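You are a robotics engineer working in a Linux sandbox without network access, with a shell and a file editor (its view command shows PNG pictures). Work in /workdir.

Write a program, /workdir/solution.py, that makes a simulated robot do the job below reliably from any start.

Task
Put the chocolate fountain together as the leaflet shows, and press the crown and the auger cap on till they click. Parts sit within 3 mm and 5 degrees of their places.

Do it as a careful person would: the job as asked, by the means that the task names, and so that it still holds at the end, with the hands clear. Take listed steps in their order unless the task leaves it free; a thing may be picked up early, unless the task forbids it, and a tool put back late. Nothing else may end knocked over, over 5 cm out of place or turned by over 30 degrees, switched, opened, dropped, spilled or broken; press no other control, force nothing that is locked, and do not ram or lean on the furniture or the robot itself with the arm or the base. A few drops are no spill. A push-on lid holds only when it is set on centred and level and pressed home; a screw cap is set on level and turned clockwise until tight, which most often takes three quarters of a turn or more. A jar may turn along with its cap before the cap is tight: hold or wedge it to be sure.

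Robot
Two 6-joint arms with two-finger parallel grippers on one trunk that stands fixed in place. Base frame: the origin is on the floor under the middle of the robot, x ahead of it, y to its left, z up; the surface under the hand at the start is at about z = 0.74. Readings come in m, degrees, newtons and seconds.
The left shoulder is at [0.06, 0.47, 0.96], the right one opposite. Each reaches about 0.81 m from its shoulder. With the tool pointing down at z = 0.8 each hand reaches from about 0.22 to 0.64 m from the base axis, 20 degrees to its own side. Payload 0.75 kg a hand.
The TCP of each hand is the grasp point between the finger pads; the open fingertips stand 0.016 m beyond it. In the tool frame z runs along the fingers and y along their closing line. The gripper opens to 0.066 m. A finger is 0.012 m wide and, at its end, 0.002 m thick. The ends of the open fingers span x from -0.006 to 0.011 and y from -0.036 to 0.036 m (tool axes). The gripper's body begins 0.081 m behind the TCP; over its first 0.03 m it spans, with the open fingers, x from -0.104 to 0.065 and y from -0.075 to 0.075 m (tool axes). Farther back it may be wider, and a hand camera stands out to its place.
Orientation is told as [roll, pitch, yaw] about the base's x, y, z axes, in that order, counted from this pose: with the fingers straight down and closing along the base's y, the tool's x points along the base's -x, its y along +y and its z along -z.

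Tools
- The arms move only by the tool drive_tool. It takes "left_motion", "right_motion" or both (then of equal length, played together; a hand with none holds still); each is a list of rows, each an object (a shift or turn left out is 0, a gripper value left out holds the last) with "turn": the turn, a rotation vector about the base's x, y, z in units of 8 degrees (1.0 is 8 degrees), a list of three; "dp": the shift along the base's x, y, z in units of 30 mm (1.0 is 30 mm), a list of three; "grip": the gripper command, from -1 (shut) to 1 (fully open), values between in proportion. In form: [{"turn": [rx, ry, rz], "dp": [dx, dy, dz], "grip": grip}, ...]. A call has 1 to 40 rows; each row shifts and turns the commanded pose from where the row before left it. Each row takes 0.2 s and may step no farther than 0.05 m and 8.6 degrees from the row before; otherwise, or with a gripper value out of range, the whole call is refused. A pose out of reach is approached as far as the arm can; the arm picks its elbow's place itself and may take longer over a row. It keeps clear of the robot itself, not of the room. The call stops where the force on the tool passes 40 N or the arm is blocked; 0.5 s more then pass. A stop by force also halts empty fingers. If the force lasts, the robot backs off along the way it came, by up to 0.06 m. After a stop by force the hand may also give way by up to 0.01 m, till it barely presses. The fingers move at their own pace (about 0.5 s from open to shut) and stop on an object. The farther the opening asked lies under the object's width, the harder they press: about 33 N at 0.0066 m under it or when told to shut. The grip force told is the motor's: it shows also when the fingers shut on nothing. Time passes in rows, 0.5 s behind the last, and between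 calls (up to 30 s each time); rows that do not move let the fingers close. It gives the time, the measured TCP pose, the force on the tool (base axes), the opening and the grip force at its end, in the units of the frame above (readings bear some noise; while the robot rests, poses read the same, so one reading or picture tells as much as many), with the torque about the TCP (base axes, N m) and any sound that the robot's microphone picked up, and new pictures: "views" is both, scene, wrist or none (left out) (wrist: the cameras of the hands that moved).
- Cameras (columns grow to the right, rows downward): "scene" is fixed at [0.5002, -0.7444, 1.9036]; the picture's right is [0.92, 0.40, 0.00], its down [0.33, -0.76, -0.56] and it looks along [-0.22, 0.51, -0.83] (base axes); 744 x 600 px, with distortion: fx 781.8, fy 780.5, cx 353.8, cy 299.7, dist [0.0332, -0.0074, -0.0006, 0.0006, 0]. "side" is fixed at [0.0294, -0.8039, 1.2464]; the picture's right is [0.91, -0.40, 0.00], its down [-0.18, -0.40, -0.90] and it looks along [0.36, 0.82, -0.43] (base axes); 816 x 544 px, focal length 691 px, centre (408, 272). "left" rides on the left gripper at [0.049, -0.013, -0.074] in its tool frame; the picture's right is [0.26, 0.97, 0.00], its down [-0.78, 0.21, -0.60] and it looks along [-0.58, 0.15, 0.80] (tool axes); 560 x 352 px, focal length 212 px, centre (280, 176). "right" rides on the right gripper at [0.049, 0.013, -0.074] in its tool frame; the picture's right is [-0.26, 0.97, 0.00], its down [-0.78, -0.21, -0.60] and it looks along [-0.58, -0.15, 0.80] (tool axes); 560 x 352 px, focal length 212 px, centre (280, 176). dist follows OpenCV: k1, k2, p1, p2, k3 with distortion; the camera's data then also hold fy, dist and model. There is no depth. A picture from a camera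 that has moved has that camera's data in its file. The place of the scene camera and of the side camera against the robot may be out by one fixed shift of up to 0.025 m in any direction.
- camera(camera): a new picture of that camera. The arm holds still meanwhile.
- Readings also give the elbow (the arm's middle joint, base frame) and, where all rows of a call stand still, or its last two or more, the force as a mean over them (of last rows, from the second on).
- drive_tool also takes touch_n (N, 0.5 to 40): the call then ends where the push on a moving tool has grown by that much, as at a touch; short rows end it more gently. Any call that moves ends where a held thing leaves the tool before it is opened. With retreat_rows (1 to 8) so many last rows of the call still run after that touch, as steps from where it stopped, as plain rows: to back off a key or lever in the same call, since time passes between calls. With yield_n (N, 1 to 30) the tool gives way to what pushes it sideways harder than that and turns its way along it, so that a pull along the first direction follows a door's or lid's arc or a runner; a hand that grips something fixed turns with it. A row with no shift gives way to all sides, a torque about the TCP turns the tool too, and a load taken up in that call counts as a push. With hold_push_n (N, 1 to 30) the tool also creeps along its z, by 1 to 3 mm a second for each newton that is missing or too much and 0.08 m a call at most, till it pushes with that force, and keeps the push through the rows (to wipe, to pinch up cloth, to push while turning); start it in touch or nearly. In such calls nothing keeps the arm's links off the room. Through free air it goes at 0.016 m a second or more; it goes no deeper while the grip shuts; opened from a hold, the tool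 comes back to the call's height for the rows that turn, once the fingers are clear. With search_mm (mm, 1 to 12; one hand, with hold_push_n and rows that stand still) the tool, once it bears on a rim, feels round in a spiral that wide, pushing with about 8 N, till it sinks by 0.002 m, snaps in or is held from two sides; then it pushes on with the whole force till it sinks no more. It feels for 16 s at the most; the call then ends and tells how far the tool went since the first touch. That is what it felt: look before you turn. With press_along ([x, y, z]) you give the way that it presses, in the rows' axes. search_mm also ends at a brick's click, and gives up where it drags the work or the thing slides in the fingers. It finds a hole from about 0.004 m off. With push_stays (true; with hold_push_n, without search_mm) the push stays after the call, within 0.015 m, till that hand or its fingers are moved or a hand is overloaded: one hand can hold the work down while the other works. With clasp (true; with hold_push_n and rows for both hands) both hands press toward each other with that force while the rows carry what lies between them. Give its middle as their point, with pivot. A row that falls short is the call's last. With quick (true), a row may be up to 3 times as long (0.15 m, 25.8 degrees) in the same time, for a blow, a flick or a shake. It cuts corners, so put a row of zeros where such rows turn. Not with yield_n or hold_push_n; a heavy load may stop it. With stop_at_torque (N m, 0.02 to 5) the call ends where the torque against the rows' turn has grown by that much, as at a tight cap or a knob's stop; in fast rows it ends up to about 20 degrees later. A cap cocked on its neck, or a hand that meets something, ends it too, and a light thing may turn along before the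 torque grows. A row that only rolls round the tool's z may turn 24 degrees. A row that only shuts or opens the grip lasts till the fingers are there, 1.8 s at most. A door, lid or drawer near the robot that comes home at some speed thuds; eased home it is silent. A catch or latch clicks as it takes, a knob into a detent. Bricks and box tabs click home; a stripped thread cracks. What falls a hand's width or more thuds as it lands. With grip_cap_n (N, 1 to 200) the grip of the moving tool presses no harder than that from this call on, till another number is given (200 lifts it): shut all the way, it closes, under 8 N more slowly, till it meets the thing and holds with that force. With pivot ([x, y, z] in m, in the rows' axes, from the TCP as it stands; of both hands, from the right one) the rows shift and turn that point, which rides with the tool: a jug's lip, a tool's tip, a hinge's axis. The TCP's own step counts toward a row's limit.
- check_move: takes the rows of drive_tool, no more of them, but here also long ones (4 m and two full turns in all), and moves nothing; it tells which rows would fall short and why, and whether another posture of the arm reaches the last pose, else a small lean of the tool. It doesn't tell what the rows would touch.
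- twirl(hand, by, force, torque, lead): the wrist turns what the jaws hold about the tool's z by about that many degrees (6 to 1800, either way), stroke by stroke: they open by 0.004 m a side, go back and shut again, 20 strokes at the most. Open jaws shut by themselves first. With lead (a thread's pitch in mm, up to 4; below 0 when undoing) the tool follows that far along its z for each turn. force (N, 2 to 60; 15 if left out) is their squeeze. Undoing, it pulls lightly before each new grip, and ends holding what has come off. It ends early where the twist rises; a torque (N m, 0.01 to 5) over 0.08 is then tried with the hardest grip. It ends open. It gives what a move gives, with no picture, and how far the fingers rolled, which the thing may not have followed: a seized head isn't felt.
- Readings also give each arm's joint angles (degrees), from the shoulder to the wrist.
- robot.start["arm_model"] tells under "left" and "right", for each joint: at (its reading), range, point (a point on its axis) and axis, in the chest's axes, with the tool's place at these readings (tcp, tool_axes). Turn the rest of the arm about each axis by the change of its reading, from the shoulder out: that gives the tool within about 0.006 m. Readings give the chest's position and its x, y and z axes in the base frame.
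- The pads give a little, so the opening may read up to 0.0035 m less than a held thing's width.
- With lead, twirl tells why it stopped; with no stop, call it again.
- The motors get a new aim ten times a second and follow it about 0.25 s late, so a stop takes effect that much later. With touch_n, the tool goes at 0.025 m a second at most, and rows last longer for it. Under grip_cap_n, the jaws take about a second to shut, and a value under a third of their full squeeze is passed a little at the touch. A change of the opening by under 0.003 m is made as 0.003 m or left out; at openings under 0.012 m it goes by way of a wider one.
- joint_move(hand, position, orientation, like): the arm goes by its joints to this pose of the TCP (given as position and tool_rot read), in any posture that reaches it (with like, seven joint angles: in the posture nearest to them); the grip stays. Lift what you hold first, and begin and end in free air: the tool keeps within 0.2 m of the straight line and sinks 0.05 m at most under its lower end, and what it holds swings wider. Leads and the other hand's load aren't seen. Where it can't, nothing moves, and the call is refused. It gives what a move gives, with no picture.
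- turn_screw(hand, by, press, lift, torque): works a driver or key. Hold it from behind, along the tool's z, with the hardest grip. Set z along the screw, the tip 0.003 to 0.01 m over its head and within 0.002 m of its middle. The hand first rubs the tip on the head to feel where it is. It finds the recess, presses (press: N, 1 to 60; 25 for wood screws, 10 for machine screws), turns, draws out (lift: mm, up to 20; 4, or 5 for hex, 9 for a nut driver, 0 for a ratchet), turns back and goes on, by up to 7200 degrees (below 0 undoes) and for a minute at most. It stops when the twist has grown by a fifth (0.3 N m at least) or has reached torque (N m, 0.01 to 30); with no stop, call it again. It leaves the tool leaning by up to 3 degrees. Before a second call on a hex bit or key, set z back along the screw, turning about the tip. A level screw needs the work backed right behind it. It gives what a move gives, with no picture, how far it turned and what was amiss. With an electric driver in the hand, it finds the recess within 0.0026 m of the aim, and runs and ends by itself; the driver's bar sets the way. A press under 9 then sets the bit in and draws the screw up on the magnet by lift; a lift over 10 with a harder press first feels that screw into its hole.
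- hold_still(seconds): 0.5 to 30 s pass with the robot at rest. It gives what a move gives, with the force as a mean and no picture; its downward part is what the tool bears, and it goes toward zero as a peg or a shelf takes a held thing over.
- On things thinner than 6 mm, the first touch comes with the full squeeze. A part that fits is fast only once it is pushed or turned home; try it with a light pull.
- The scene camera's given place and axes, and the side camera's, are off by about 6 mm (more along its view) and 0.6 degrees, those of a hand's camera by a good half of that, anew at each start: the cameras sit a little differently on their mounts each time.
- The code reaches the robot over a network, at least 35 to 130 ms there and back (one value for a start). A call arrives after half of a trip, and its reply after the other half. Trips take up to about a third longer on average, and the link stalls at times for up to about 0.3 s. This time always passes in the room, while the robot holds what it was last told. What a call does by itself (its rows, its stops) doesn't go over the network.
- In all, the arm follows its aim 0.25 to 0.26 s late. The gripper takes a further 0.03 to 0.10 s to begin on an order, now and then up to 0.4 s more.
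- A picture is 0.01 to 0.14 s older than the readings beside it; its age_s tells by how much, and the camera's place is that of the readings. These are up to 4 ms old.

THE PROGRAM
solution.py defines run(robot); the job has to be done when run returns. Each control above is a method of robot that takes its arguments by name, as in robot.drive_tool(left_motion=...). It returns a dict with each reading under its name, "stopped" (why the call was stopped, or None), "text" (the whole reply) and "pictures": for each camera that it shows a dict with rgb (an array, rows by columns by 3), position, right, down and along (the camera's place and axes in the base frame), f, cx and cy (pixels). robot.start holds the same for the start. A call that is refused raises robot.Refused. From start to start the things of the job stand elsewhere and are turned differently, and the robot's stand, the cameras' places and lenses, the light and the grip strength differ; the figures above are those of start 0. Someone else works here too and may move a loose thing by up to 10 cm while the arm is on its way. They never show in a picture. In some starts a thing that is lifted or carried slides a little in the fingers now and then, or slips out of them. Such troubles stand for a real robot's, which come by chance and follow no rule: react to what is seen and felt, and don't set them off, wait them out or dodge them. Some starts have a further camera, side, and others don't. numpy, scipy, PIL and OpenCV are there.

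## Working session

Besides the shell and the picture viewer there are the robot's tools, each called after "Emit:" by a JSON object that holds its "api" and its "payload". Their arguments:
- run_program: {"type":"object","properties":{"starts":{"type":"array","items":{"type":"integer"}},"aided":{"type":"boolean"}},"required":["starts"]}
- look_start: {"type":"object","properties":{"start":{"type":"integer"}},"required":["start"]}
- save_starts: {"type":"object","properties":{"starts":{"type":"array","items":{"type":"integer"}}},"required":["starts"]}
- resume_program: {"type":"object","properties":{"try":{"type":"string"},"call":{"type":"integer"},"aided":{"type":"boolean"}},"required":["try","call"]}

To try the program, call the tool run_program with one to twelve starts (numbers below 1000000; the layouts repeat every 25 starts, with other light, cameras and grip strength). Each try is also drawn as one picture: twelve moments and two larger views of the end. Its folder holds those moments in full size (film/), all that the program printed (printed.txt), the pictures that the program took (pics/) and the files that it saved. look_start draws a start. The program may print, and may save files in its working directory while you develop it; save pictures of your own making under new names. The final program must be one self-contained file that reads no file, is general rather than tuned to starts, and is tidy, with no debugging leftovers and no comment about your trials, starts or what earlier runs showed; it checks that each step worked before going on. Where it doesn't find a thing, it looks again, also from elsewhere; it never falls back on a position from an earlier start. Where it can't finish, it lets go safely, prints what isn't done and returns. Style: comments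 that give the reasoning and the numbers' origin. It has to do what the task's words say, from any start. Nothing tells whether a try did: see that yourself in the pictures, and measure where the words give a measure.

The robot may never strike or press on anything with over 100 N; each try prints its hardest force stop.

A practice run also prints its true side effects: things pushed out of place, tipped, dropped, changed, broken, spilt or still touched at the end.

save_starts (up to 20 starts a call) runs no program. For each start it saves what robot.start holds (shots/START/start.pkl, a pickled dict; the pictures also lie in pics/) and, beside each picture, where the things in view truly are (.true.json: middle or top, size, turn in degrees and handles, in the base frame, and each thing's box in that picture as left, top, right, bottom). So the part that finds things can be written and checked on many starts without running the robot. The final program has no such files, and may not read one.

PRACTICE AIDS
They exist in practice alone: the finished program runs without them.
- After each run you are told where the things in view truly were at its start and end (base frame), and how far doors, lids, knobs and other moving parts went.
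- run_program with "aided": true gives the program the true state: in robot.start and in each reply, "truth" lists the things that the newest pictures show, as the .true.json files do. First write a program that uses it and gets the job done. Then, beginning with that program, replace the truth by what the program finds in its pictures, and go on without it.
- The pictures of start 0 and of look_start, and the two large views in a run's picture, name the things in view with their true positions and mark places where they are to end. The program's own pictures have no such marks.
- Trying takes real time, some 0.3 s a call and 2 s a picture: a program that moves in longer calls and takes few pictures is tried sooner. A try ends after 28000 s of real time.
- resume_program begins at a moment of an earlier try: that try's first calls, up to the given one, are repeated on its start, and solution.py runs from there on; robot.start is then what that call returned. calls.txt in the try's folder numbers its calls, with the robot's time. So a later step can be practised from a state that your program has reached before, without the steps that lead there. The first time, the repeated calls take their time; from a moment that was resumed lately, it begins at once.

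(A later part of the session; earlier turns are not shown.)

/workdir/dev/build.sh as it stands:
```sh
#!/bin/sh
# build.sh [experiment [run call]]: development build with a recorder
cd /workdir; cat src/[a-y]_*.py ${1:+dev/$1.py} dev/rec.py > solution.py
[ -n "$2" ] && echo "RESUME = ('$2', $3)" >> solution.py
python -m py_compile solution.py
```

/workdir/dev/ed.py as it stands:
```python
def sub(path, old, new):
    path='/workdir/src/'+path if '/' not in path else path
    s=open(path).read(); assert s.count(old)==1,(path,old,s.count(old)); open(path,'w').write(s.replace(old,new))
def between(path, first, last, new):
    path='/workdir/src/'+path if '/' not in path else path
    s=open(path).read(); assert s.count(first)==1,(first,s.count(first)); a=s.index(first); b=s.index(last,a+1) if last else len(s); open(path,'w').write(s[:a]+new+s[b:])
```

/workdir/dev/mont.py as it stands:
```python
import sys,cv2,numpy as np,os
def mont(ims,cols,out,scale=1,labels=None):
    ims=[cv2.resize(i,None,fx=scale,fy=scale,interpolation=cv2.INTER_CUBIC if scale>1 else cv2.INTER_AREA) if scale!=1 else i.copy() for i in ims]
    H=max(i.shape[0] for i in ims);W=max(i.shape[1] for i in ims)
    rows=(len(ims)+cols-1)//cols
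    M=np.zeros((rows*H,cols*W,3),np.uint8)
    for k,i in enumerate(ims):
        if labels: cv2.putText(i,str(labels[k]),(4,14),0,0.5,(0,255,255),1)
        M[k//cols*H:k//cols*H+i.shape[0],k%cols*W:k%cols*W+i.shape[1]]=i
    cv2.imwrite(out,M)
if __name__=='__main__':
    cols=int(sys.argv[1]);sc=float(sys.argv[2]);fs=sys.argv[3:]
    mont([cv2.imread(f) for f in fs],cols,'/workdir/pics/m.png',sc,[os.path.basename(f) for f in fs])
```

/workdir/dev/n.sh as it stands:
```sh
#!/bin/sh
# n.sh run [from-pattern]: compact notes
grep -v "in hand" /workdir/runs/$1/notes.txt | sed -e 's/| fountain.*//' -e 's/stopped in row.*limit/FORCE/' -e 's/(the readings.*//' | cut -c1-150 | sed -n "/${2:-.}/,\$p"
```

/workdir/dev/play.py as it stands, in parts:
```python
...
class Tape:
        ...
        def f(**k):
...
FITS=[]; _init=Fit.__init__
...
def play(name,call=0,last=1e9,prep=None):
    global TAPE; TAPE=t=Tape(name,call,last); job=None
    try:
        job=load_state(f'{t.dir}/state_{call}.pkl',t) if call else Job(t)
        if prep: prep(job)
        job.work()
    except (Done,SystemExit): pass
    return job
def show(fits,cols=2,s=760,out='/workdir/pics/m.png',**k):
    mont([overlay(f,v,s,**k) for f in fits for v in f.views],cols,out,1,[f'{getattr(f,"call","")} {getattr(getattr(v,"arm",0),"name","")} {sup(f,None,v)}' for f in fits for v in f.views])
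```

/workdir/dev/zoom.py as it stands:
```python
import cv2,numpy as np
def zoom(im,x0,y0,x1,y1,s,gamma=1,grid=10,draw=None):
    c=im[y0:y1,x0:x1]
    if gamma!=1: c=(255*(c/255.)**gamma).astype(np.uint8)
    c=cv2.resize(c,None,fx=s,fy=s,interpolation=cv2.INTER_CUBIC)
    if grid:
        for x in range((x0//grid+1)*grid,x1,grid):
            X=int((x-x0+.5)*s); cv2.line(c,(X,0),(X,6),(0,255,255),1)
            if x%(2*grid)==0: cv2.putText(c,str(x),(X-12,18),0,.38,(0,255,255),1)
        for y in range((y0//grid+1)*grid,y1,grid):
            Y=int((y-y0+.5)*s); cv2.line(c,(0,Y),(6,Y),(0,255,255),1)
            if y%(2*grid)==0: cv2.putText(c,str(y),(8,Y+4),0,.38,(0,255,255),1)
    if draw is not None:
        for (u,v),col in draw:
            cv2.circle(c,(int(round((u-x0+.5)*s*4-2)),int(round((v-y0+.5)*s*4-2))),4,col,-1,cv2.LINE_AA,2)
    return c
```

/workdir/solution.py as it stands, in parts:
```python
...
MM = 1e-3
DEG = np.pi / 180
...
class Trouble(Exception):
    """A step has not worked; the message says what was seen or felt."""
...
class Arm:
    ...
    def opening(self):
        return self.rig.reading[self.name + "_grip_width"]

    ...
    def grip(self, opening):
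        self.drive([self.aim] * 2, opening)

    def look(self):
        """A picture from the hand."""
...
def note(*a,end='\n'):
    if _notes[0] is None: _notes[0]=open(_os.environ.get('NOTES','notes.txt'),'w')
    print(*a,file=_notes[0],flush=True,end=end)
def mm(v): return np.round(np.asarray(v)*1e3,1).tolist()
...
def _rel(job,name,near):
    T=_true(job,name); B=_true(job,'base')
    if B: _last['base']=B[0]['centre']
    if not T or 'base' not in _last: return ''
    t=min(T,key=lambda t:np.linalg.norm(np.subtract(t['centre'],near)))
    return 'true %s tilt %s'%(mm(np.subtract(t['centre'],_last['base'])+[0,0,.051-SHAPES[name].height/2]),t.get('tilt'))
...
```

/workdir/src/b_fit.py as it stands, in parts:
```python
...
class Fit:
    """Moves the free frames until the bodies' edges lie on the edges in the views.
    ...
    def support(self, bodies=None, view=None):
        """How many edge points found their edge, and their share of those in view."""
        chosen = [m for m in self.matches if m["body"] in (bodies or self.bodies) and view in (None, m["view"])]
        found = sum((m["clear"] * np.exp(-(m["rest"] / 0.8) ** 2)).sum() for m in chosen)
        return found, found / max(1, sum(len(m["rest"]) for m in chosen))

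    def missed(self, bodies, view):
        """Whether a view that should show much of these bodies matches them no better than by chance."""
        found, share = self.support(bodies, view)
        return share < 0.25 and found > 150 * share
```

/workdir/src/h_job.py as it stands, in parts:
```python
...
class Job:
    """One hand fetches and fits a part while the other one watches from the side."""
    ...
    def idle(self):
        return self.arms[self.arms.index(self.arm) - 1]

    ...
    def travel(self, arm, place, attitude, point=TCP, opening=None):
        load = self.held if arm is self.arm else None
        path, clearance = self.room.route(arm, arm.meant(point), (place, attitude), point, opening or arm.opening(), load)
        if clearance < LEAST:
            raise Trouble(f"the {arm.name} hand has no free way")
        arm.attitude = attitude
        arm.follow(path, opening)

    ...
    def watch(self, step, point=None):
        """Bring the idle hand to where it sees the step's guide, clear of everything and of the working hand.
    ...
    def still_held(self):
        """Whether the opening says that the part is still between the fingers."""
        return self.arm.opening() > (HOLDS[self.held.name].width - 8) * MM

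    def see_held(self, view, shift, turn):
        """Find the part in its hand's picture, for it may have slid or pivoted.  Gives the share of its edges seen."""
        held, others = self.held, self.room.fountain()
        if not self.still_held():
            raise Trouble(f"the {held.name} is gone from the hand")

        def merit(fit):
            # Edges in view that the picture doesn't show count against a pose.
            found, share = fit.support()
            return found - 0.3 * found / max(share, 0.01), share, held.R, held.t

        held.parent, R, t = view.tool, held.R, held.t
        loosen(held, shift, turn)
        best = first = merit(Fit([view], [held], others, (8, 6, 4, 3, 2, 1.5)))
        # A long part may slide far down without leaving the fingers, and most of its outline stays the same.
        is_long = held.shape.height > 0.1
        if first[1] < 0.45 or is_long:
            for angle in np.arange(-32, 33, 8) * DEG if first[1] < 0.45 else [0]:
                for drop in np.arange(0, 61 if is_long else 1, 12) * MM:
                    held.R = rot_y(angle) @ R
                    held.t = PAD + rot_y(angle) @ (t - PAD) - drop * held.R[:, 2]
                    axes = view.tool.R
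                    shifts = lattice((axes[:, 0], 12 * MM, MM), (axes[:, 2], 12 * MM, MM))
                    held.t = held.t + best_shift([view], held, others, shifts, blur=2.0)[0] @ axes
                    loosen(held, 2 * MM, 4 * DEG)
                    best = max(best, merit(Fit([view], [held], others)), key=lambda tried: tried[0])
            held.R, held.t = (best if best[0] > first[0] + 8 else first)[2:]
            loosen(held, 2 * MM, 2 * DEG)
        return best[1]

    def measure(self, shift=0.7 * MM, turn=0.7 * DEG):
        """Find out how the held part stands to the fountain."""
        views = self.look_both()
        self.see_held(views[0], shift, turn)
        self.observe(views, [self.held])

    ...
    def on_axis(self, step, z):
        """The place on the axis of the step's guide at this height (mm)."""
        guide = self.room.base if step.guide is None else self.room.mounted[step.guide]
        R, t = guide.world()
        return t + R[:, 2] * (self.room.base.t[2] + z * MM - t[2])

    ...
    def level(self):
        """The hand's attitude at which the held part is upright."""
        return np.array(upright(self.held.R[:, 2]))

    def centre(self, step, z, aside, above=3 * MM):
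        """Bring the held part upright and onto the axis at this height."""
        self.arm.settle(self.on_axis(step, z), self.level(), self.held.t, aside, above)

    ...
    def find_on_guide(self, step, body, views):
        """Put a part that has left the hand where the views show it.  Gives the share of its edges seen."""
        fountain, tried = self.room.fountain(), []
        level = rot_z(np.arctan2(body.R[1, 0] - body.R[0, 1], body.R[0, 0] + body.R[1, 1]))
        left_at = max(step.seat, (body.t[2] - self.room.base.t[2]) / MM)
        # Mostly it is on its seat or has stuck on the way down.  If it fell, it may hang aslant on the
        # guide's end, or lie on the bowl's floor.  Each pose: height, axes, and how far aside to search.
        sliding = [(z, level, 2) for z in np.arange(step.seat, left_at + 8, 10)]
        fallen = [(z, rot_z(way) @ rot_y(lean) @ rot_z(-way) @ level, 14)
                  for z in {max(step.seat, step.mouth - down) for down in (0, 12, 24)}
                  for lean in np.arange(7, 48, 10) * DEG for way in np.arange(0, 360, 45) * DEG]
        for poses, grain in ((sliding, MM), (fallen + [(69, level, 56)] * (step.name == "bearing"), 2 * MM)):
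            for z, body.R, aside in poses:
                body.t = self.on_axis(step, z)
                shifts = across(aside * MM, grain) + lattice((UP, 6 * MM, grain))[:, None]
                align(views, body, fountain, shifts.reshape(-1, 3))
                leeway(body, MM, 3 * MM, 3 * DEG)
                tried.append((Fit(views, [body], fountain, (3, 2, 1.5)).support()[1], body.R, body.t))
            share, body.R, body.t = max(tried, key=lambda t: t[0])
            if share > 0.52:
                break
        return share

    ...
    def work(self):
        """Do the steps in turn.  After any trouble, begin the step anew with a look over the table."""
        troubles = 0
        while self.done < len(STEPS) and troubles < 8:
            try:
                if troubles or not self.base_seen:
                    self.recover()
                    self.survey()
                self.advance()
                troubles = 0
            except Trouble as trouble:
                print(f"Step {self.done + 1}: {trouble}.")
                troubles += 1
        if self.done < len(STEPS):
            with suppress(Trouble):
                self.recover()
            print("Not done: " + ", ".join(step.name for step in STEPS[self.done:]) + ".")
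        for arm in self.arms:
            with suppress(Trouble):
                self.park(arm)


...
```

```bash
cd /workdir; cat > /tmp/e.py <<'E'
from ed import *
sub('src/b_fit.py','''    def missed(self''','''    def merit(self):
        """For choosing among poses: edges in view that the pictures don't show count against one."""
        return self.support()[0] - 0.3 * sum(len(m["rest"]) for m in self.matches)

    def missed(self''')
between('src/h_job.py','''        def merit(fit):''','''        held.parent, R, t''','''        def fitted(*reaches):
            fit = Fit([view], [held], others, (*reaches, 6, 4, 3, 2, 1.5))
            return fit.merit(), fit.support()[1], held.R, held.t

''')
sub('src/h_job.py','''merit(Fit([view], [held], others, (8, 6, 4, 3, 2, 1.5)))''','''fitted(8)''')
sub('src/h_job.py','''merit(Fit([view], [held], others))''','''fitted()''')
sub('src/h_job.py','''                tried.append((Fit(views, [body], fountain, (3, 2, 1.5)).support()[1], body.R, body.t))
            share, body.R, body.t = max(tried, key=lambda t: t[0])
''','''                fit = Fit(views, [body], fountain, (3, 2, 1.5))
                tried.append((fit.merit(), fit.support()[1], body.R, body.t))
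            _, share, body.R, body.t = max(tried, key=lambda t: t[0])
''')
E
PYTHONPATH=dev python /tmp/e.py; sh dev/build.sh; (python dev/fog2.py 027_start27 027_start46 027_start55 > /tmp/o1.txt & python dev/fog2.py 026_start19 026_start22 > /tmp/o2.txt; wait); cat /tmp/o1.txt /tmp/o2.txt | sed 's/true.*)\]//'; grep -n "Step 9" -m1 runs/026_start19/printed.txt; grep -n "crown" runs/026_start19/notes.txt | grep "==" | head -3; tail -30 runs/026_start19/calls.txt | head -3; ls runs/026_start19 | head -50
```

```text
027_start27 62 bearing     0.68 [0.4, -0.6, 81.9] tilt 1  0s  | absent auger 0.24 z 85 tilt 47
027_start27 87 auger       0.68 [0.5, -0.7, 174.5] tilt 0  0s  | absent tower 0.29 z 197 tilt 17
027_start27 114 tower       0.69 [0.3, 0.7, 150.0] tilt 1  0s  | absent large tier 0.44 z 241 tilt 4
027_start27 180 large tier  0.62 [-1.9, 1.9, 122.9] tilt 1  0s  | absent spacer 0.39 z 208 tilt 25
027_start27 234 spacer      0.64 [-0.5, -7.4, 231.5] tilt 47  4s
027_start27 416 spacer      0.37 [-4.0, 10.5, 243.4] tilt 39  4s
027_start46 89 bearing     0.72 [0.9, -0.8, 80.7] tilt 1  0s  | absent auger 0.30 z 80 tilt 37
027_start46 111 auger       0.66 [0.3, -0.5, 174.9] tilt 0  0s  | absent tower 0.43 z 217 tilt 1
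027_start46 139 tower       0.86 [-1.1, -1.1, 151.7] tilt 0  0s  | absent large tier 0.35 z 245 tilt 1
027_start46 205 large tier  0.71 [-5.8, -6.2, 242.0] tilt 30  6s
027_start46 297 large tier  0.69 [1.3, -0.1, 120.6] tilt 0  0s  | absent spacer 0.54 z 241 tilt 29
027_start46 324 spacer      0.78 [-1.8, -2.2, 143.8] tilt 1  0s  | absent medium tier 0.27 z 206 tilt 8
027_start46 386 medium tier 0.67 [-6.4, -2.4, 242.3] tilt 28  6s
027_start46 481 medium tier 0.68 [1.2, 0.8, 163.1] tilt 0  0s  | absent spacer 0.51 z 236 tilt 8
027_start46 509 spacer      0.67 [-6.3, 5.3, 233.9] tilt 44  4s
027_start55 83 bearing     0.70 [0.9, -0.9, 81.0] tilt 1  0s  | absent auger 0.21 z 86 tilt 47
027_start55 118 auger       0.60 [1.0, -0.7, 174.2] tilt 0  0s  | absent tower 0.28 z 192 tilt 37
027_start55 163 tower       0.71 [-0.3, -2.1, 151.7] tilt 0  0s  | absent large tier 0.41 z 237 tilt 0
027_start55 229 large tier  0.58 [4.4, 2.5, 240.1] tilt 29  7s
027_start55 324 large tier  0.57 [2.0, 0.5, 121.2] tilt 0  0s  | absent spacer 0.53 z 216 tilt 20
027_start55 369 spacer      0.70 [-1.3, 1.1, 234.7] tilt 21  5s
026_start19 102 bearing     0.70 [0.1, -0.9, 82.2] tilt 2  0s  | absent auger 0.24 z 99 tilt 48
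026_start19 137 auger       0.71 [0.7, 0.2, 175.2] tilt 0  0s  | absent tower 0.34 z 192 tilt 48
026_start19 180 tower       0.76 [-0.6, -0.9, 150.9] tilt 0  0s  | absent large tier 0.24 z 226 tilt 46
026_start19 238 large tier  0.64 [-0.4, 1.9, 121.3] tilt 0  0s  | absent spacer 0.62 z 215 tilt 19
026_start19 280 spacer      0.78 [0.7, -0.7, 141.2] tilt 1  0s  | absent medium tier 0.33 z 242 tilt 3
026_start19 312 medium tier 0.72 [0.4, 0.8, 162.7] tilt 0  0s  | absent spacer 0.55 z 237 tilt 7
026_start19 348 spacer      0.70 [-0.6, 0.2, 184.2] tilt 2  0s  | absent small tier 0.38 z 227 tilt 4
026_start19 383 small tier  0.69 [0.6, -0.5, 205.6] tilt 0  0s  | absent crown 0.38 z 258 tilt 5
026_start22 62 bearing     0.72 [0.2, -0.8, 81.4] tilt 0  0s  | absent auger 0.35 z 101 tilt 47
026_start22 89 auger       0.64 [-0.6, 0.2, 174.5] tilt 0  0s  | absent tower 0.34 z 222 tilt 6
026_start22 144 tower       0.78 [0.7, -0.3, 149.4] tilt 0  0s  | absent large tier 0.33 z 232 tilt 47
026_start22 193 large tier  0.69 [-0.2, -0.3, 121.0] tilt 0  0s  | absent spacer 0.42 z 208 tilt 17
026_start22 236 spacer      0.68 [0.5, 0.5, 141.9] tilt 1  0s  | absent medium tier 0.28 z 240 tilt 47
026_start22 275 medium tier 0.67 [-0.6, 0.3, 163.6] tilt 0  0s  | absent spacer 0.62 z 240 tilt 5
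026_start22 317 spacer      0.71 [0.2, 0.5, 183.7] tilt 1  0s  | absent small tier 0.31 z 220 tilt 6
026_start22 346 small tier  0.76 [0.6, -1.0, 205.4] tilt 0  0s  | absent crown 0.35 z 250 tilt 1
026_start22 382 crown       0.80 [0.5, 0.4, 236.3] tilt 0  0s  | absent cap 0.36 z 248 tilt 48
026_start22 429 cap         0.82 [-0.6, 0.6, 264.5] tilt 1  0s
1:Step 9: the right arm was stopped (stopped in row 6 (right hand): the held thing left the tool; the commanded pose is now the measured one).
198:== [call 383] t=556 crown
210:== [call 468] t=683 crown
215:== [call 532] t=773 crown
827 1188.2 s camera
828 1191.0 s drive_tool
829 1191.1 s camera
calls.txt
film
film.png
log.pkl
notes.txt
pics
printed.txt
solution.py
state_102.pkl
state_137.pkl
state_180.pkl
state_238.pkl
state_280.pkl
state_312.pkl
state_348.pkl
state_38.pkl
state_383.pkl
state_468.pkl
state_532.pkl
state_596.pkl
state_660.pkl
state_724.pkl
state_788.pkl
state_852.pkl
```

```bash
cd /workdir; cat > dev/e10.py <<'E'

_thread = Job.thread; _dropped = set()
def _thr(self, step):
    if self.done not in _dropped and self.done in (0, 4, 6, 8, 9):
        _dropped.add(self.done); rs = np.random.RandomState(int(self.rig.reading['time_s'] * 10))
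        if self.done in (0, 4, 6) and rs.rand() < 0.4: return _thread(self, step)
        self.travel(self.arm, self.on_axis(step, step.over + 12), self.level(), self.held.t)
        self.watch(step, self.held.t)
        self.measure(2 * MM, 2 * DEG)
        k = rs.randint(3)
        if k > 0: self.centre(step, step.over + 5, 2 * MM)
        if k > 1: self.centre(step, step.mouth + 6, 2.5 * MM)
        self.arm.grip(self.arm.opening() + 6 * MM); self.arm.grip(0); self.arm.look(); self.idle().look()
        note('  DROPPED', k, mm(self.arm.opening()), _rel(self, step.name, self.on_axis(step, step.mouth)))
        if not self.still_held(): raise Trouble('test drop')
    _thread(self, step)
Job.thread = _thr
E
sed -i 's/troubles < 8/troubles < 8/' src/h_job.py; sh dev/build.sh e10; sed -i 's/troubles < 8/troubles < 4/' solution.py
```

```text
(no output)
```

Emit:
{"api": "run_program", "payload": {"starts": [49,27,44,30,48,56,57,58], "aided": true}}

```text
start 49: the program ran to its end; ended at 1159 s after 729 calls; force stops 1, the hardest at 40 N; side effects: none; picture: runs/028_start49/film.png
truly, at the start (base frame, m): fountain base middle [0.385, -0.05, 0.791], turned -90.0 degrees; auger bearing middle [0.315, 0.091, 0.744], turned 144.0 degrees; fountain auger middle [0.442, 0.097, 0.829], turned -74.0 degrees; fountain tower middle [0.244, 0.248, 0.824], turned 35.0 degrees; large tier middle [0.415, -0.241, 0.755], turned -94.0 degrees; tier spacer middle [0.362, 0.241, 0.746], turned -90.0 degrees; medium tier middle [0.278, -0.392, 0.755], turned 88.0 degrees; tier spacer middle [0.308, -0.231, 0.746], turned 106.0 degrees; small tier middle [0.348, 0.328, 0.755], turned 34.0 degrees; fountain crown middle [0.404, -0.437, 0.751],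 turned -90.0 degrees; auger cap middle [0.277, 0.038, 0.75], turned -145.0 degrees; leaflet middle [0.576, 0.165, 0.873], turned 90.0 degrees; leaflet middle [0.591, -0.267, 0.873], turned -89.0 degrees; carousel post middle [0.464, -0.551, 0.819], turned -90.0 degrees
truly, at the end (base frame, m): fountain base middle [0.385, -0.05, 0.791], turned -90.0 degrees; auger bearing middle [0.386, -0.05, 0.822], turned 117.0 degrees; fountain auger middle [0.384, -0.051, 0.915], turned -55.0 degrees; fountain tower middle [0.385, -0.051, 0.89], turned 64.0 degrees; large tier middle [0.384, -0.051, 0.861], turned -27.0 degrees; tier spacer middle [0.379, -0.057, 0.973], turned -129.0 degrees; medium tier middle [0.385, -0.051, 0.903], turned 156.0 degrees; tier spacer middle [0.384, -0.051, 0.882], turned 81.0 degrees; small tier middle [0.348, 0.328, 0.755], turned 34.0 degrees; fountain crown middle [0.404, -0.437, 0.751], turned -90.0 degrees; auger cap middle [0.277, 0.038, 0.75], turned -145.0 degrees; carousel post middle [0.464, -0.551, 0.819], turned -90.0 degrees; carousel spindle middle [0.464, -0.62, 0.832], turned -90.0 degrees; carousel candle middle [0.516, -0.551, 0.778], turned -90.0 degrees; carousel post middle [0.464, -0.689, 0.819], turned -90.0 degrees; carousel candle middle [0.516, -0.597, 0.778], turned -90.0 degrees
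Step 5: test drop.
Step 6: the right arm was stopped (stopped in row 1 (right hand): the force on the tool passed its limit at 40 N (the readings are from after the stop); the commanded pose is now the measured one).
Step 7: test drop.
Step 7: the fingers didn't close well on the spacer.
Step 7: the fingers didn't close well on the spacer.
Step 7: the fingers didn't close well on the spacer.
Not done: spacer, small tier, crown, cap.

start 27: the program ran to its end; ended at 983 s after 600 calls; force stops 0; side effects: none; picture: runs/028_start27/film.png
truly, at the start (base frame, m): fountain base middle [0.385, 0.0, 0.791], turned -90.0 degrees; auger bearing middle [0.43, 0.258, 0.744], turned 86.0 degrees; fountain auger middle [0.388, 0.139, 0.829], turned -92.0 degrees; fountain tower middle [0.357, 0.376, 0.824], turned 171.0 degrees; large tier middle [0.409, -0.182, 0.755], turned -87.0 degrees; tier spacer middle [0.259, -0.042, 0.746], turned -67.0 degrees; medium tier middle [0.264, -0.263, 0.755], turned -112.0 degrees; tier spacer middle [0.253, -0.14, 0.746], turned -48.0 degrees; small tier middle [0.303, 0.203, 0.755], turned 14.0 degrees; fountain crown middle [0.432, -0.315, 0.751], turned 41.0 degrees; auger cap middle [0.331, -0.413, 0.75], turned 176.0 degrees; leaflet middle [0.576, 0.215, 0.873], turned 90.0 degrees; leaflet middle [0.595, -0.22, 0.873], turned -90.0 degrees; carousel post middle [0.464, -0.501, 0.819], turned -90.0 degrees; carousel candle middle [0.516, -0.501, 0.778], turned -90.0 degrees; carousel spindle middle [0.464, -0.57, 0.832], turned -90.0 degrees
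truly, at the end (base frame, m): fountain base middle [0.385, 0.0, 0.791], turned -90.0 degrees; auger bearing middle [0.385, -0.001, 0.822], turned 29.0 degrees; fountain auger middle [0.385, 0.0, 0.915], turned -107.0 degrees; fountain tower middle [0.385, 0.0, 0.89], turned 133.0 degrees; large tier middle [0.385, 0.0, 0.861], turned -71.0 degrees; tier spacer middle [0.39, -0.002, 0.974], turned -107.0 degrees; medium tier middle [0.384, 0.0, 0.903], turned -151.0 degrees; tier spacer middle [0.384, 0.0, 0.882], turned -122.0 degrees; small tier middle [0.303, 0.203, 0.755], turned 14.0 degrees; fountain crown middle [0.432, -0.315, 0.751], turned 41.0 degrees; auger cap middle [0.331, -0.413, 0.75], turned 176.0 degrees; carousel post middle [0.464, -0.501, 0.819], turned -90.0 degrees; carousel spindle middle [0.464, -0.57, 0.832], turned -90.0 degrees; carousel candle middle [0.516, -0.501, 0.778], turned -90.0 degrees; carousel post middle [0.464, -0.639, 0.819], turned -90.0 degrees; carousel candle middle [0.516, -0.547, 0.778], turned -90.0 degrees
Step 5: test drop.
Step 7: test drop.
Step 7: the spacer is not to be seen.
Step 7: the spacer is not to be seen.
Step 7: the spacer is not to be seen.
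Not done: spacer, small tier, crown, cap.

start 44: the program ran to its end; ended at 1718 s after 1089 calls; force stops 0; side effects: cf tip is still touched; picture: runs/028_start44/film.png
truly, at the start (base frame, m): fountain base middle [0.36, -0.028, 0.791], turned -91.0 degrees; auger bearing middle [0.428, 0.197, 0.744], turned 93.0 degrees; fountain auger middle [0.399, 0.108, 0.829], turned -66.0 degrees; fountain tower middle [0.367, 0.242, 0.824], turned -172.0 degrees; large tier middle [0.419, -0.196, 0.755], turned -90.0 degrees; tier spacer middle [0.302, 0.11, 0.746], turned -77.0 degrees; medium tier middle [0.276, -0.298, 0.755], turned -3.0 degrees; tier spacer middle [0.317, -0.192, 0.746], turned -165.0 degrees; small tier middle [0.374, 0.357, 0.755], turned 25.0 degrees; fountain crown middle [0.437, -0.371, 0.751], turned -20.0 degrees; auger cap middle [0.239, -0.413, 0.75], turned 86.0 degrees; leaflet middle [0.597, -0.239, 0.873], turned -91.0 degrees; carousel post middle [0.464, -0.501, 0.819], turned -90.0 degrees; leaflet middle [0.576, 0.215, 0.873], turned 90.0 degrees; carousel candle middle [0.516, -0.501, 0.778], turned -90.0 degrees; carousel spindle middle [0.464, -0.57, 0.832], turned -90.0 degrees
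truly, at the end (base frame, m): fountain base middle [0.36, -0.028, 0.791], turned -91.0 degrees; auger bearing middle [0.36, -0.029, 0.822], turned 61.0 degrees; fountain auger middle [0.359, -0.028, 0.915], turned -106.0 degrees; fountain tower middle [0.36, -0.029, 0.89], turned 164.0 degrees; large tier middle [0.36, -0.029, 0.861], turned -73.0 degrees; medium tier middle [0.359, -0.029, 0.903], turned -58.0 degrees; tier spacer middle [0.361, -0.029, 0.882], turned 173.0 degrees; small tier middle [0.361, -0.029, 0.945], turned -13.0 degrees; fountain crown middle [0.36, -0.029, 0.975], turned 23.0 degrees; auger cap middle [0.33, 0.029, 1.028], turned 92.0 degrees; carousel post middle [0.464, -0.501, 0.819], turned -90.0 degrees; carousel spindle middle [0.464, -0.57, 0.832], turned -90.0 degrees; leaflet middle [0.576, 0.215, 0.873], turned 90.0 degrees; carousel candle middle [0.516, -0.501, 0.778], turned -90.0 degrees; carousel post middle [0.464, -0.639, 0.819], turned -90.0 degrees; carousel candle middle [0.516, -0.547, 0.778], turned -90.0 degrees
Step 1: test drop.
Step 5: test drop.
Step 7: the spacer is not where it was.
Step 7: test drop.
Step 9: test drop.
Step 10: test drop.
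Step 10: the left hand has no free way.
Step 10: the fingers didn't close well on the cap.
Step 10: the left arm was stopped (out of reach).
Not done: cap.

start 30: the program ran to its end; ended at 389 s after 281 calls; force stops 0; side effects: none; picture: runs/028_start30/film.png
truly, at the start (base frame, m): fountain base middle [0.379, -0.145, 0.791], turned -91.0 degrees; auger bearing middle [0.413, 0.025, 0.744], turned -139.0 degrees; fountain auger middle [0.323, -0.026, 0.829], turned -96.0 degrees; fountain tower middle [0.425, 0.179, 0.824], turned -175.0 degrees; large tier middle [0.386, -0.339, 0.755], turned -96.0 degrees; tier spacer middle [0.312, 0.239, 0.746], turned -29.0 degrees; medium tier middle [0.28, -0.516, 0.755], turned -7.0 degrees; tier spacer middle [0.242, -0.406, 0.746], turned -168.0 degrees; small tier middle [0.307, 0.127, 0.755], turned 154.0 degrees; fountain crown middle [0.433, -0.497, 0.751], turned -8.0 degrees; auger cap middle [0.234, -0.018, 0.75], turned 173.0 degrees; leaflet middle [0.588, -0.376, 0.873], turned -89.0 degrees; leaflet middle [0.576, 0.065, 0.873], turned 90.0 degrees; carousel post middle [0.464, -0.651, 0.819], turned -90.0 degrees; carousel candle middle [0.516, -0.651, 0.778], turned -90.0 degrees; carousel spindle middle [0.464, -0.72, 0.832], turned -90.0 degrees
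truly, at the end (base frame, m): fountain base middle [0.379, -0.145, 0.791], turned -91.0 degrees; auger bearing middle [0.386, -0.105, 0.81], turned 169.0 degrees; fountain auger middle [0.441, 0.083, 0.829], turned -36.0 degrees; fountain tower middle [0.425, 0.179, 0.824], turned -175.0 degrees; large tier middle [0.386, -0.339, 0.755], turned -96.0 degrees; tier spacer middle [0.312, 0.239, 0.746], turned -29.0 degrees; medium tier middle [0.28, -0.516, 0.755], turned -7.0 degrees; tier spacer middle [0.242, -0.406, 0.746], turned -168.0 degrees; small tier middle [0.307, 0.127, 0.755], turned 154.0 degrees; fountain crown middle [0.433, -0.497, 0.751], turned -8.0 degrees; auger cap middle [0.234, -0.018, 0.75], turned 173.0 degrees; carousel post middle [0.464, -0.651, 0.819], turned -90.0 degrees; leaflet middle [0.588, -0.376, 0.873], turned -89.0 degrees; carousel spindle middle [0.464, -0.72, 0.832], turned -90.0 degrees; carousel candle middle [0.516, -0.651, 0.778], turned -90.0 degrees
Step 1: test drop.
Step 1: the base is not to be seen.
Step 1: the base is not to be seen.
Step 1: the base is not to be seen.
Not done: bearing, auger, tower, large tier, spacer, medium tier, spacer, small tier, crown, cap.

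start 48: the program ran to its end; ended at 371 s after 229 calls; force stops 0; side effects: none; picture: runs/028_start48/film.png
truly, at the start (base frame, m): fountain base middle [0.415, 0.029, 0.791], turned -87.0 degrees; auger bearing middle [0.54, 0.243, 0.744], turned 41.0 degrees; fountain auger middle [0.437, 0.161, 0.829], turned -121.0 degrees; fountain tower middle [0.498, 0.411, 0.824], turned -179.0 degrees; large tier middle [0.509, -0.16, 0.755], turned -93.0 degrees; tier spacer middle [0.512, 0.314, 0.746], turned -45.0 degrees; medium tier middle [0.357, -0.25, 0.755], turned -87.0 degrees; tier spacer middle [0.322, 0.172, 0.746], turned -2.0 degrees; small tier middle [0.381, 0.309, 0.755], turned 140.0 degrees; fountain crown middle [0.535, -0.28, 0.751], turned -82.0 degrees; auger cap middle [0.316, -0.151, 0.75], turned 97.0 degrees; leaflet middle [0.676, 0.265, 0.873], turned 90.0 degrees
truly, at the end (base frame, m): 
Step 1: the fingers didn't close well on the bearing.
Step 1: test drop.
Step 1: no hand can get at the bearing.
Step 1: no hand can get at the bearing.
Not done: bearing, auger, tower, large tier, spacer, medium tier, spacer, small tier, crown, cap.

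start 56: the program ran to its end; ended at 1042 s after 699 calls; force stops 0; side effects: none; picture: runs/028_start56/film.png
truly, at the start (base frame, m): fountain base middle [0.383, -0.043, 0.791], turned -90.0 degrees; auger bearing middle [0.22, -0.059, 0.744], turned -132.0 degrees; fountain auger middle [0.404, 0.125, 0.829], turned -128.0 degrees; fountain tower middle [0.414, 0.268, 0.824], turned 62.0 degrees; large tier middle [0.427, -0.198, 0.755], turned -88.0 degrees; tier spacer middle [0.342, 0.145, 0.746], turned -100.0 degrees; medium tier middle [0.286, -0.241, 0.755], turned -73.0 degrees; tier spacer middle [0.306, -0.464, 0.746], turned 64.0 degrees; small tier middle [0.327, 0.3, 0.755], turned -6.0 degrees; fountain crown middle [0.441, -0.433, 0.751], turned -131.0 degrees; auger cap middle [0.275, -0.071, 0.75], turned 9.0 degrees; leaflet middle [0.576, 0.165, 0.873], turned 90.0 degrees; leaflet middle [0.613, -0.289, 0.873], turned -90.0 degrees
truly, at the end (base frame, m): fountain base middle [0.383, -0.043, 0.791], turned -90.0 degrees; fountain auger middle [0.384, -0.043, 0.915], turned -156.0 degrees; fountain tower middle [0.383, -0.043, 0.89], turned 33.0 degrees; large tier middle [0.383, -0.042, 0.861], turned -72.0 degrees; tier spacer middle [0.384, -0.043, 0.882], turned -107.0 degrees; medium tier middle [0.383, -0.042, 0.903], turned -65.0 degrees; tier spacer middle [0.383, -0.043, 0.924], turned 116.0 degrees; small tier middle [0.383, -0.042, 0.945], turned -32.0 degrees; fountain crown middle [0.383, -0.043, 0.975], turned -83.0 degrees; auger cap middle [0.384, -0.043, 1.002], turned -21.0 degrees; carousel post middle [0.464, -0.551, 0.819], turned -90.0 degrees; carousel spindle middle [0.464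, -0.62, 0.832], turned -90.0 degrees; carousel candle middle [0.516, -0.551, 0.778], turned -90.0 degrees; carousel post middle [0.464, -0.689, 0.819], turned -90.0 degrees; carousel candle middle [0.516, -0.597, 0.778], turned -90.0 degrees; leaflet middle [0.613, -0.289, 0.873], turned -90.0 degrees
Step 1: test drop.
Step 5: test drop.
Step 9: test drop.
Step 10: test drop.

start 57: the program ran to its end; ended at 635 s after 405 calls; force stops 0; side effects: cf spacer1 on the floor; picture: runs/028_start57/film.png
truly, at the start (base frame, m): fountain base middle [0.43, 0.03, 0.791], turned -88.0 degrees; auger bearing middle [0.337, 0.331, 0.744], turned -35.0 degrees; fountain auger middle [0.413, 0.214, 0.829], turned -95.0 degrees; fountain tower middle [0.407, 0.306, 0.824], turned 100.0 degrees; large tier middle [0.462, -0.137, 0.755], turned -94.0 degrees; tier spacer middle [0.312, 0.167, 0.746], turned 88.0 degrees; medium tier middle [0.359, -0.273, 0.755], turned 154.0 degrees; tier spacer middle [0.282, -0.101, 0.746], turned -163.0 degrees; small tier middle [0.453, 0.422, 0.755], turned 122.0 degrees; fountain crown middle [0.376, -0.379, 0.751], turned 78.0 degrees; auger cap middle [0.273, 0.107, 0.75], turned 106.0 degrees; leaflet middle [0.626, 0.265, 0.873], turned 90.0 degrees; leaflet middle [0.657, -0.196, 0.873], turned -91.0 degrees; carousel post middle [0.514, -0.451, 0.819], turned -90.0 degrees
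truly, at the end (base frame, m): 
Step 5: test drop.
Step 5: the spacer is not where it was.
Step 5: the right hand has no free way.
Step 5: there is no place to put the spacer down.
Not done: spacer, medium tier, spacer, small tier, crown, cap.

start 58: the program ran to its end; ended at 1372 s after 844 calls; force stops 0; side effects: none; picture: runs/028_start58/film.png
truly, at the start (base frame, m): fountain base middle [0.435, 0.05, 0.791], turned -90.0 degrees; auger bearing middle [0.308, 0.082, 0.744], turned 163.0 degrees; fountain auger middle [0.414, 0.169, 0.829], turned -68.0 degrees; fountain tower middle [0.348, 0.42, 0.824], turned -10.0 degrees; large tier middle [0.459, -0.118, 0.755], turned -82.0 degrees; tier spacer middle [0.441, 0.288, 0.746], turned -103.0 degrees; medium tier middle [0.33, -0.23, 0.755], turned -90.0 degrees; tier spacer middle [0.3, -0.137, 0.746], turned 72.0 degrees; small tier middle [0.432, 0.415, 0.755], turned -4.0 degrees; fountain crown middle [0.493, -0.292, 0.751], turned 153.0 degrees; auger cap middle [0.336, -0.325, 0.75], turned 85.0 degrees; leaflet middle [0.655, -0.173, 0.873], turned -86.0 degrees; leaflet middle [0.626, 0.265, 0.873], turned 90.0 degrees; carousel post middle [0.514, -0.451, 0.819], turned -90.0 degrees
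truly, at the end (base frame, m): fountain base middle [0.435, 0.05, 0.791], turned -90.0 degrees; auger bearing middle [0.435, 0.05, 0.822], turned 175.0 degrees; fountain auger middle [0.435, 0.05, 0.915], turned -79.0 degrees; fountain tower middle [0.435, 0.049, 0.89], turned -4.0 degrees; large tier middle [0.435, 0.049, 0.861], turned -69.0 degrees; tier spacer middle [0.436, 0.049, 0.882], turned -78.0 degrees; medium tier middle [0.436, 0.05, 0.903], turned -78.0 degrees; tier spacer middle [0.436, 0.05, 0.924], turned 96.0 degrees; small tier middle [0.436, 0.05, 0.945], turned -47.0 degrees; fountain crown middle [0.435, 0.049, 0.975], turned -175.0 degrees; auger cap middle [0.435, 0.05, 1.002], turned 47.0 degrees; carousel post middle [0.514, -0.451, 0.819], turned -90.0 degrees; carousel spindle middle [0.514, -0.52, 0.832], turned -90.0 degrees; carousel candle middle [0.566, -0.451, 0.778], turned -90.0 degrees; carousel candle middle [0.566, -0.497, 0.778], turned -90.0 degrees; parts block middle [0.54, -0.52, 0.75], turned 90.0 degrees
Step 1: test drop.
Step 5: test drop.
Step 7: test drop.
Step 9: the crown is not where it was.
Step 9: test drop.
Step 10: test drop.
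```

```bash
cd /workdir; f(){ echo "#### $1"; sh dev/n.sh 028_start$1 "$2" | grep -v "settle\|down z" | cut -c1-140 | head -$3; }; f 49 "call .* medium" 60; f 27 "DROPPED.*" 0;  grep -n "DROPPED\|on guide\|TROUBLE" runs/028_start27/notes.txt | tail -12; f 30 . 30; f 48 . 40
```

```text
#### 49
== [call 383] t=580 medium tier
  pick medium tier right 26.0 [25.0, 0.0, -60.0] room 16.0 at [282.8, -393.4, 740.0]
  hover moved [-6.8, 10.6, 1.6] 0.63/252
  !! drive_tool FORCE at 40 N 
  TROUBLE the right arm was stopped (FORCE at 40 N 
-- recover [call 390]
  locate True 14 views 0.79/5391 base [389.5, -48.3, 740.2] [('med', 0.82), ('sma', 0.81), ('cap', 0.81), ('cro', 0.78), ('spa', 0.75)] offs
== [call 429] t=649 medium tier
  pick medium tier right 26.0 [25.0, 0.0, 0.0] room 24.2 at [303.5, -400.8, 740.0]
  hover moved [-6.2, -0.2, 2.5] 0.63/253
    lowering gap 6.0 [25.0, 1.0, 0.0]
  see  [-0.6, 2.4, 277.0] [0.2, -0.7] true [1.0, 3.0, 277.0] tilt 1 0.69/280 0.77/109 
  see  [1.8, -0.2, 239.4] [-0.0, 0.1] true [2.0, 1.0, 239.0] tilt 1 0.74/281 0.78/140 
  DIP medium tier right [0, 0] -6.6
  released
  on guide 0.69 [1.9, -0.3, 147.7] [-0.8, -0.4]
  see  [1.4, -0.2, 147.6] [-0.4, -0.4] true [2.0, 0.0, 148.0] tilt 0 0.67/198 0.79/129 
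== [call 472] t=714 spacer
  pick spacer left 8.5 [40.0, 0.0, 45.0] room 15.2 at [364.6, 243.0, 740.0]
  hover moved [-0.3, -0.3, 0.8] 0.82/190
    lowering gap 9.0 [39.0, -0.0, 0.0]
  see  [-1.9, -1.0, 272.6] [0.4, -0.4] true [-1.0, -1.0, 272.0] tilt 1 0.80/247 0.74/45 
  DROPPED 0 0.0 true [-7.0, -3.0, 227.0] tilt 44
  TROUBLE test drop 0.75/668
-- recover [call 489]
  locate True 14 views 0.76/4404 base [389.7, -48.0, 740.1] [('cap', 0.8), ('sma', 0.8), ('cro', 0.77)] offsets [[0.2, -0.2, -0.1, 0.5, 0.3,
  locate True 26 views 0.76/7507 base [388.7, -48.6, 740.0] [('cap', 0.82), ('sma', 0.8), ('cro', 0.71)] offsets [[0.1, -0.2, 0.0, 0.5, 0.2,
== [call 556] t=846 spacer
  see  
  released
  on guide 0.50 [-2.5, 3.1, 225.7] [-29.4, -29.9]
  see  [-2.5, 3.2, 225.8] [-29.3, -30.5] true [-7.0, -3.0, 227.0] tilt 44 0.46/127 0.55/104 
  pick spacer right 8.5 [50.0, 0.0, 0.0] room 13.0 at [386.4, -45.6, 965.9]
  hover moved [-2.7, -3.4, 1.8] 0.34/207
  TROUBLE the fingers didn't close well on the spacer 0.34/207
-- recover [call 569]
  locate True 14 views 0.76/4403 base [390.0, -48.2, 740.1] [('cap', 0.81), ('sma', 0.8), ('cro', 0.77)] offsets [[0.2, -0.2, 0.1, 0.5, 0.1,
  locate True 26 views 0.76/7503 base [388.5, -48.6, 740.0] [('cap', 0.82), ('sma', 0.8), ('cro', 0.71)] offsets [[0.2, -0.2, 0.1, 0.5, 0.1,
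== [call 634] t=976 spacer
  see  
  released
  on guide 0.79 [-2.7, -2.1, 229.6] [-24.9, -28.4]
  see  [-2.3, -1.7, 229.9] [-24.8, -28.4] true [-4.0, -6.0, 227.0] tilt 41 0.71/144 0.85/115 
  pick spacer right 8.5 [40.0, 0.0, 0.0] room 16.6 at [386.2, -50.6, 969.9]
  hover moved [-1.3, -1.6, -0.1] 0.38/207
  TROUBLE the fingers didn't close well on the spacer 0.38/207
-- recover [call 646]
  locate True 14 views 0.76/4417 base [389.7, -47.8, 740.1] [('cap', 0.8), ('sma', 0.8), ('cro', 0.78)] offsets [[0.3, -0.2, 0.2, 0.5, 0.1, 
  locate True 26 views 0.76/7518 base [388.5, -48.4, 740.0] [('cap', 0.82), ('sma', 0.8), ('cro', 0.72)] offsets [[0.2, -0.2, 0.2, 0.4, 0.1,
== [call 711] t=1105 spacer
  see  
  released
  on guide 0.70 [-4.4, -2.3, 228.5] [-29.2, -26.4]
  see  [-4.4, -2.2, 230.1] [-28.6, -28.4] true [-6.0, -6.0, 227.0] tilt 42 0.73/144 0.70/110 
  pick spacer right 8.5 [50.0, 0.0, 0.0] room 16.0 at [384.3, -50.7, 970.1]
  hover moved [-1.7, -1.9, -0.9] 0.30/216
  TROUBLE the fingers didn't close well on the spacer 0.30/216
-- recover [call 723]
#### 27
117:  TROUBLE test drop 0.68/664
124:  on guide 0.56 [-3.6, -2.0, 229.7] [-39.4, -3.6]
161:  on guide 0.62 [-1.1, 0.8, 135.5] [1.0, -1.5]
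189:  on guide 0.65 [-0.2, 0.9, 148.2] [0.2, 0.4]
202:  DROPPED 2 13.0 true [4.0, -2.0, 228.0] tilt 35
203:  TROUBLE test drop 0.74/650
210:  on guide 0.37 [8.3, 3.9, 217.8] [-2.3, -25.5]
211:  TROUBLE the spacer is not to be seen 0.31/184
218:  on guide 0.38 [5.9, -2.1, 232.5] [22.8, -0.1]
219:  TROUBLE the spacer is not to be seen 0.28/182
226:  on guide 0.38 [6.0, -2.2, 232.3] [23.6, -0.5]
227:  TROUBLE the spacer is not to be seen 0.26/185
#### 30
-- recover [call 0]
  locate True 14 views 0.64/7614 base [371.1, -144.3, 740.6] [('lar', 0.71), ('med', 0.71), ('bea', 0.68), ('spa', 0.67), ('cap', 0.67), ('c
== [call 37] t=44 bearing
  pick auger left 100.0 [40.0, 0.0, 0.0] room 31.7 at [314.6, -25.5, 740.0]
  hover moved [-0.1, -2.1, -0.8] 0.57/257
  set down at [430.0, 80.0, 740.0]
  pick bearing left 8.0 [40.0, 0.0, 45.0] room 15.0 at [404.8, 25.7, 740.0]
  hover moved [3.0, -3.2, -2.6] 0.75/80
    lowering gap 18.4 [41.0, 0.0, 0.0]
  see  [2.0, -0.8, 107.3] [-0.4, -0.1] true [-1.0, 3.0, 110.0] tilt 1 0.79/92 0.17/31 
  DROPPED 2 0.0 true [7.0, 40.0, 66.0] tilt 0
  TROUBLE test drop 0.70/869
-- recover [call 73]
  locate False 14 views 0.18/2521 base [371.3, -143.6, 740.6] [('lar', 0.71), ('med', 0.71), ('spa', 0.67), ('cap', 0.67), ('cro', 0.62), ('
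  locate False 26 views 0.17/4323 base [371.3, -143.6, 740.6] [('lar', 0.71), ('med', 0.71), ('spa', 0.67), ('cap', 0.67), ('cro', 0.62), ('
  TROUBLE the base is not to be seen 0.17/4323
-- recover [call 149]
  locate False 14 views 0.18/2543 base [371.3, -143.6, 740.6] [('lar', 0.71), ('med', 0.71), ('spa', 0.67), ('cap', 0.67), ('cro', 0.62), ('
  locate False 26 views 0.20/4295 base [371.3, -143.6, 740.6] [('lar', 0.71), ('med', 0.71), ('spa', 0.67), ('cap', 0.67), ('cro', 0.62), ('
  TROUBLE the base is not to be seen 0.20/4295
-- recover [call 213]
  locate False 14 views 0.18/2505 base [371.3, -143.6, 740.6] [('lar', 0.71), ('med', 0.71), ('spa', 0.67), ('cap', 0.67), ('cro', 0.62), ('
  locate False 26 views 0.19/4328 base [371.3, -143.6, 740.6] [('lar', 0.71), ('med', 0.71), ('spa', 0.67), ('cap', 0.67), ('cro', 0.62), ('
  TROUBLE the base is not to be seen 0.19/4328
-- recover [call 277]
#### 48
-- recover [call 0]
  locate True 14 views 0.69/8177 base [414.2, 27.1, 740.1] [('bea', 0.78), ('med', 0.77), ('cap', 0.74), ('sma', 0.73), ('cro', 0.68), ('tow
== [call 38] t=43 bearing
  pick bearing left 8.0 [45.0, 0.0, 0.0] room 11.4 at [542.3, 238.5, 740.0]
  hover moved [-0.4, -1.5, -0.9] 0.64/84
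  TROUBLE the fingers didn't close well on the bearing 0.64/84
-- recover [call 49]
  locate True 14 views 0.69/8175 base [414.6, 26.7, 740.1] [('sma', 0.79), ('bea', 0.75), ('med', 0.74), ('cro', 0.69), ('tow', 0.65), ('aug
== [call 96] t=120 bearing
  pick bearing left 8.0 [20.0, 0.0, 60.0] room 9.2 at [489.2, 268.0, 740.0]
  hover moved [-0.2, -0.2, -1.3] 0.81/82
    lowering gap 15.6 [21.0, -2.0, 0.0]
  see  [-3.9, 1.1, 110.8] [1.7, -0.2] true [-4.0, 1.0, 110.0] tilt 1 0.71/100 0.61/19 
  DROPPED 2 0.0 
  TROUBLE test drop 0.79/741
-- recover [call 113]
  locate True 14 views 0.69/7857 base [413.9, 26.5, 740.1] [('sma', 0.79), ('cap', 0.76), ('med', 0.75), ('cro', 0.68), ('tow', 0.67), ('aug
  locate True 26 views 0.69/13247 base [414.4, 26.2, 740.1] [('sma', 0.83), ('cap', 0.78), ('med', 0.76), ('cro', 0.69), ('tow', 0.68), ('sp
== [call 181] t=260 bearing
  see  
  released
  on guide 0.82 [20.2, 31.9, 65.2] [-0.3, 0.5]
  see  [20.2, 32.2, 64.9] [-0.6, 0.7]  0.81/26 0.83/40 
  TROUBLE no hand can get at the bearing 0.77/925
-- recover [call 187]
  locate True 14 views 0.69/7849 base [413.7, 26.1, 740.0] [('sma', 0.78), ('cap', 0.76), ('med', 0.75), ('cro', 0.69), ('tow', 0.65), ('spa
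== [call 225] t=347 bearing
  TROUBLE no hand can get at the bearing 0.69/7849
-- recover [call 225]
```

```bash
cd /workdir; head -24 runs/028_start30/notes.txt | cut -c1-420; echo; head -12 runs/026_start30/notes.txt | cut -c1-420; cat > /tmp/a.py <<'E'
import os; os.environ['SOL']='/workdir/runs/028_start30/solution.py'
exec(open('/workdir/dev/play.py').read())
j=play('028_start30',37,70)
F=[f for f in FITS if isinstance(f,Calibration)]
print([(f.call,len(f.views)) for f in F])
show(F[:2],2,box=(0,0,560,352),s=1.4)
E
python /tmp/a.py
```

```text
-- recover [call 0]
  locate True 14 views 0.64/7614 base [371.1, -144.3, 740.6] [('lar', 0.71), ('med', 0.71), ('bea', 0.68), ('spa', 0.67), ('cap', 0.67), ('cro', 0.62), ('sma', 0.62), ('aug', 0.53), ('tow', 0.52), ('spa', 0.51)] offsets [[-0.5, 0.3, -0.2, 0.7, 1.5, 0.7], [-0.2, -0.1, -0.1, 0.6, 2.6, -3.5]]
== [call 37] t=44 bearing
  pick auger left 100.0 [40.0, 0.0, 0.0] room 31.7 at [314.6, -25.5, 740.0]
  hover moved [-0.1, -2.1, -0.8] 0.57/257
    settle z 105 x1 [0.2, -0.0, 0.5]
    down z 99 [0.4, -0.1, -0.6] F [-3.0, 6.3, 1.8]
  in hand [-1.6, -0.3, 0.4] turn [1.4, -0.5, 1.8] 0.55 w 25.6
  set down at [430.0, 80.0, 740.0]
  in hand [2.1, -0.2, -2.6] turn [0.1, 2.2, -0.1] 0.60 w 25.6
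    settle z 5 x1 [-0.3, -0.5, -0.2]
    down z -1 [0.0, 0.3, 0.9] F [-2.2, 1.5, 4.4]
  pick bearing left 8.0 [40.0, 0.0, 45.0] room 15.0 at [404.8, 25.7, 740.0]
  hover moved [3.0, -3.2, -2.6] 0.75/80
    settle z 11 x1 [1.3, -0.3, -0.1]
    down z 5 [-1.4, -2.5, 1.0] F [-5.7, 9.9, 6.7]
  in hand [-0.7, -0.0, -0.5] turn [0.5, 0.6, -0.4] 0.78 w 25.6
    lowering gap 18.4 [41.0, 0.0, 0.0]
  in hand [-0.1, -0.0, 0.3] turn [0.1, -0.3, -0.1] 0.78 w 24.5
  see  [2.0, -0.8, 107.3] [-0.4, -0.1] true [-1.0, 3.0, 110.0] tilt 1 0.79/92 0.17/31 | fountain 0.71/308 0.72/438 inn [1.6, 0.9, -0.5] [5.9, -6.0, -0.7]
    settle z 108 x2 [0.1, 1.4, -1.3]
    settle z 109 x1 [0.4, 0.6, -0.8]
  DROPPED 2 0.0 true [7.0, 40.0, 66.0] tilt 0
  TROUBLE test drop 0.70/869

-- recover [call 0]
  locate True 14 views 0.65/7604 base [370.9, -144.2, 740.6] [('med', 0.7), ('lar', 0.7), ('bea', 0.68), ('cap', 0.67), ('sma', 0.66), ('spa', 0.65), ('cro', 0.64), ('spa', 0.56), ('tow', 0.55), ('aug', 0.55)] offsets [[-0.5, 0.2, -0.2, 0.8, 1.5, 0.8], [-0.2, -0.1, -0.1, 0.6, 2.6, -3.3]]
== [call 37] t=44 bearing
  pick auger left 100.0 [40.0, 0.0, 0.0] room 31.7 at [314.6, -25.3, 740.0]
  hover moved [-0.3, -0.6, -0.1] 0.58/233
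    settle z 100 x5 [2.0, 0.5, 0.2]
  in hand [6.5, 2.2, 12.7] turn [0.3, -0.6, 2.6] 0.58 w 25.5
  set down at [430.0, 80.0, 740.0]
  in hand [1.4, -0.3, -1.1] turn [-0.1, 0.7, -0.4] 0.65 w 25.5
    settle z 5 x1 [0.7, 0.7, -0.7]
    down z -1 [0.7, 0.3, 0.1] F [0.2, -2.0, 2.0]
  pick bearing left 8.0 [40.0, 0.0, 45.0] room 15.0 at [405.2, 25.6, 740.0]
[(66, 2), (66, 2)]
```

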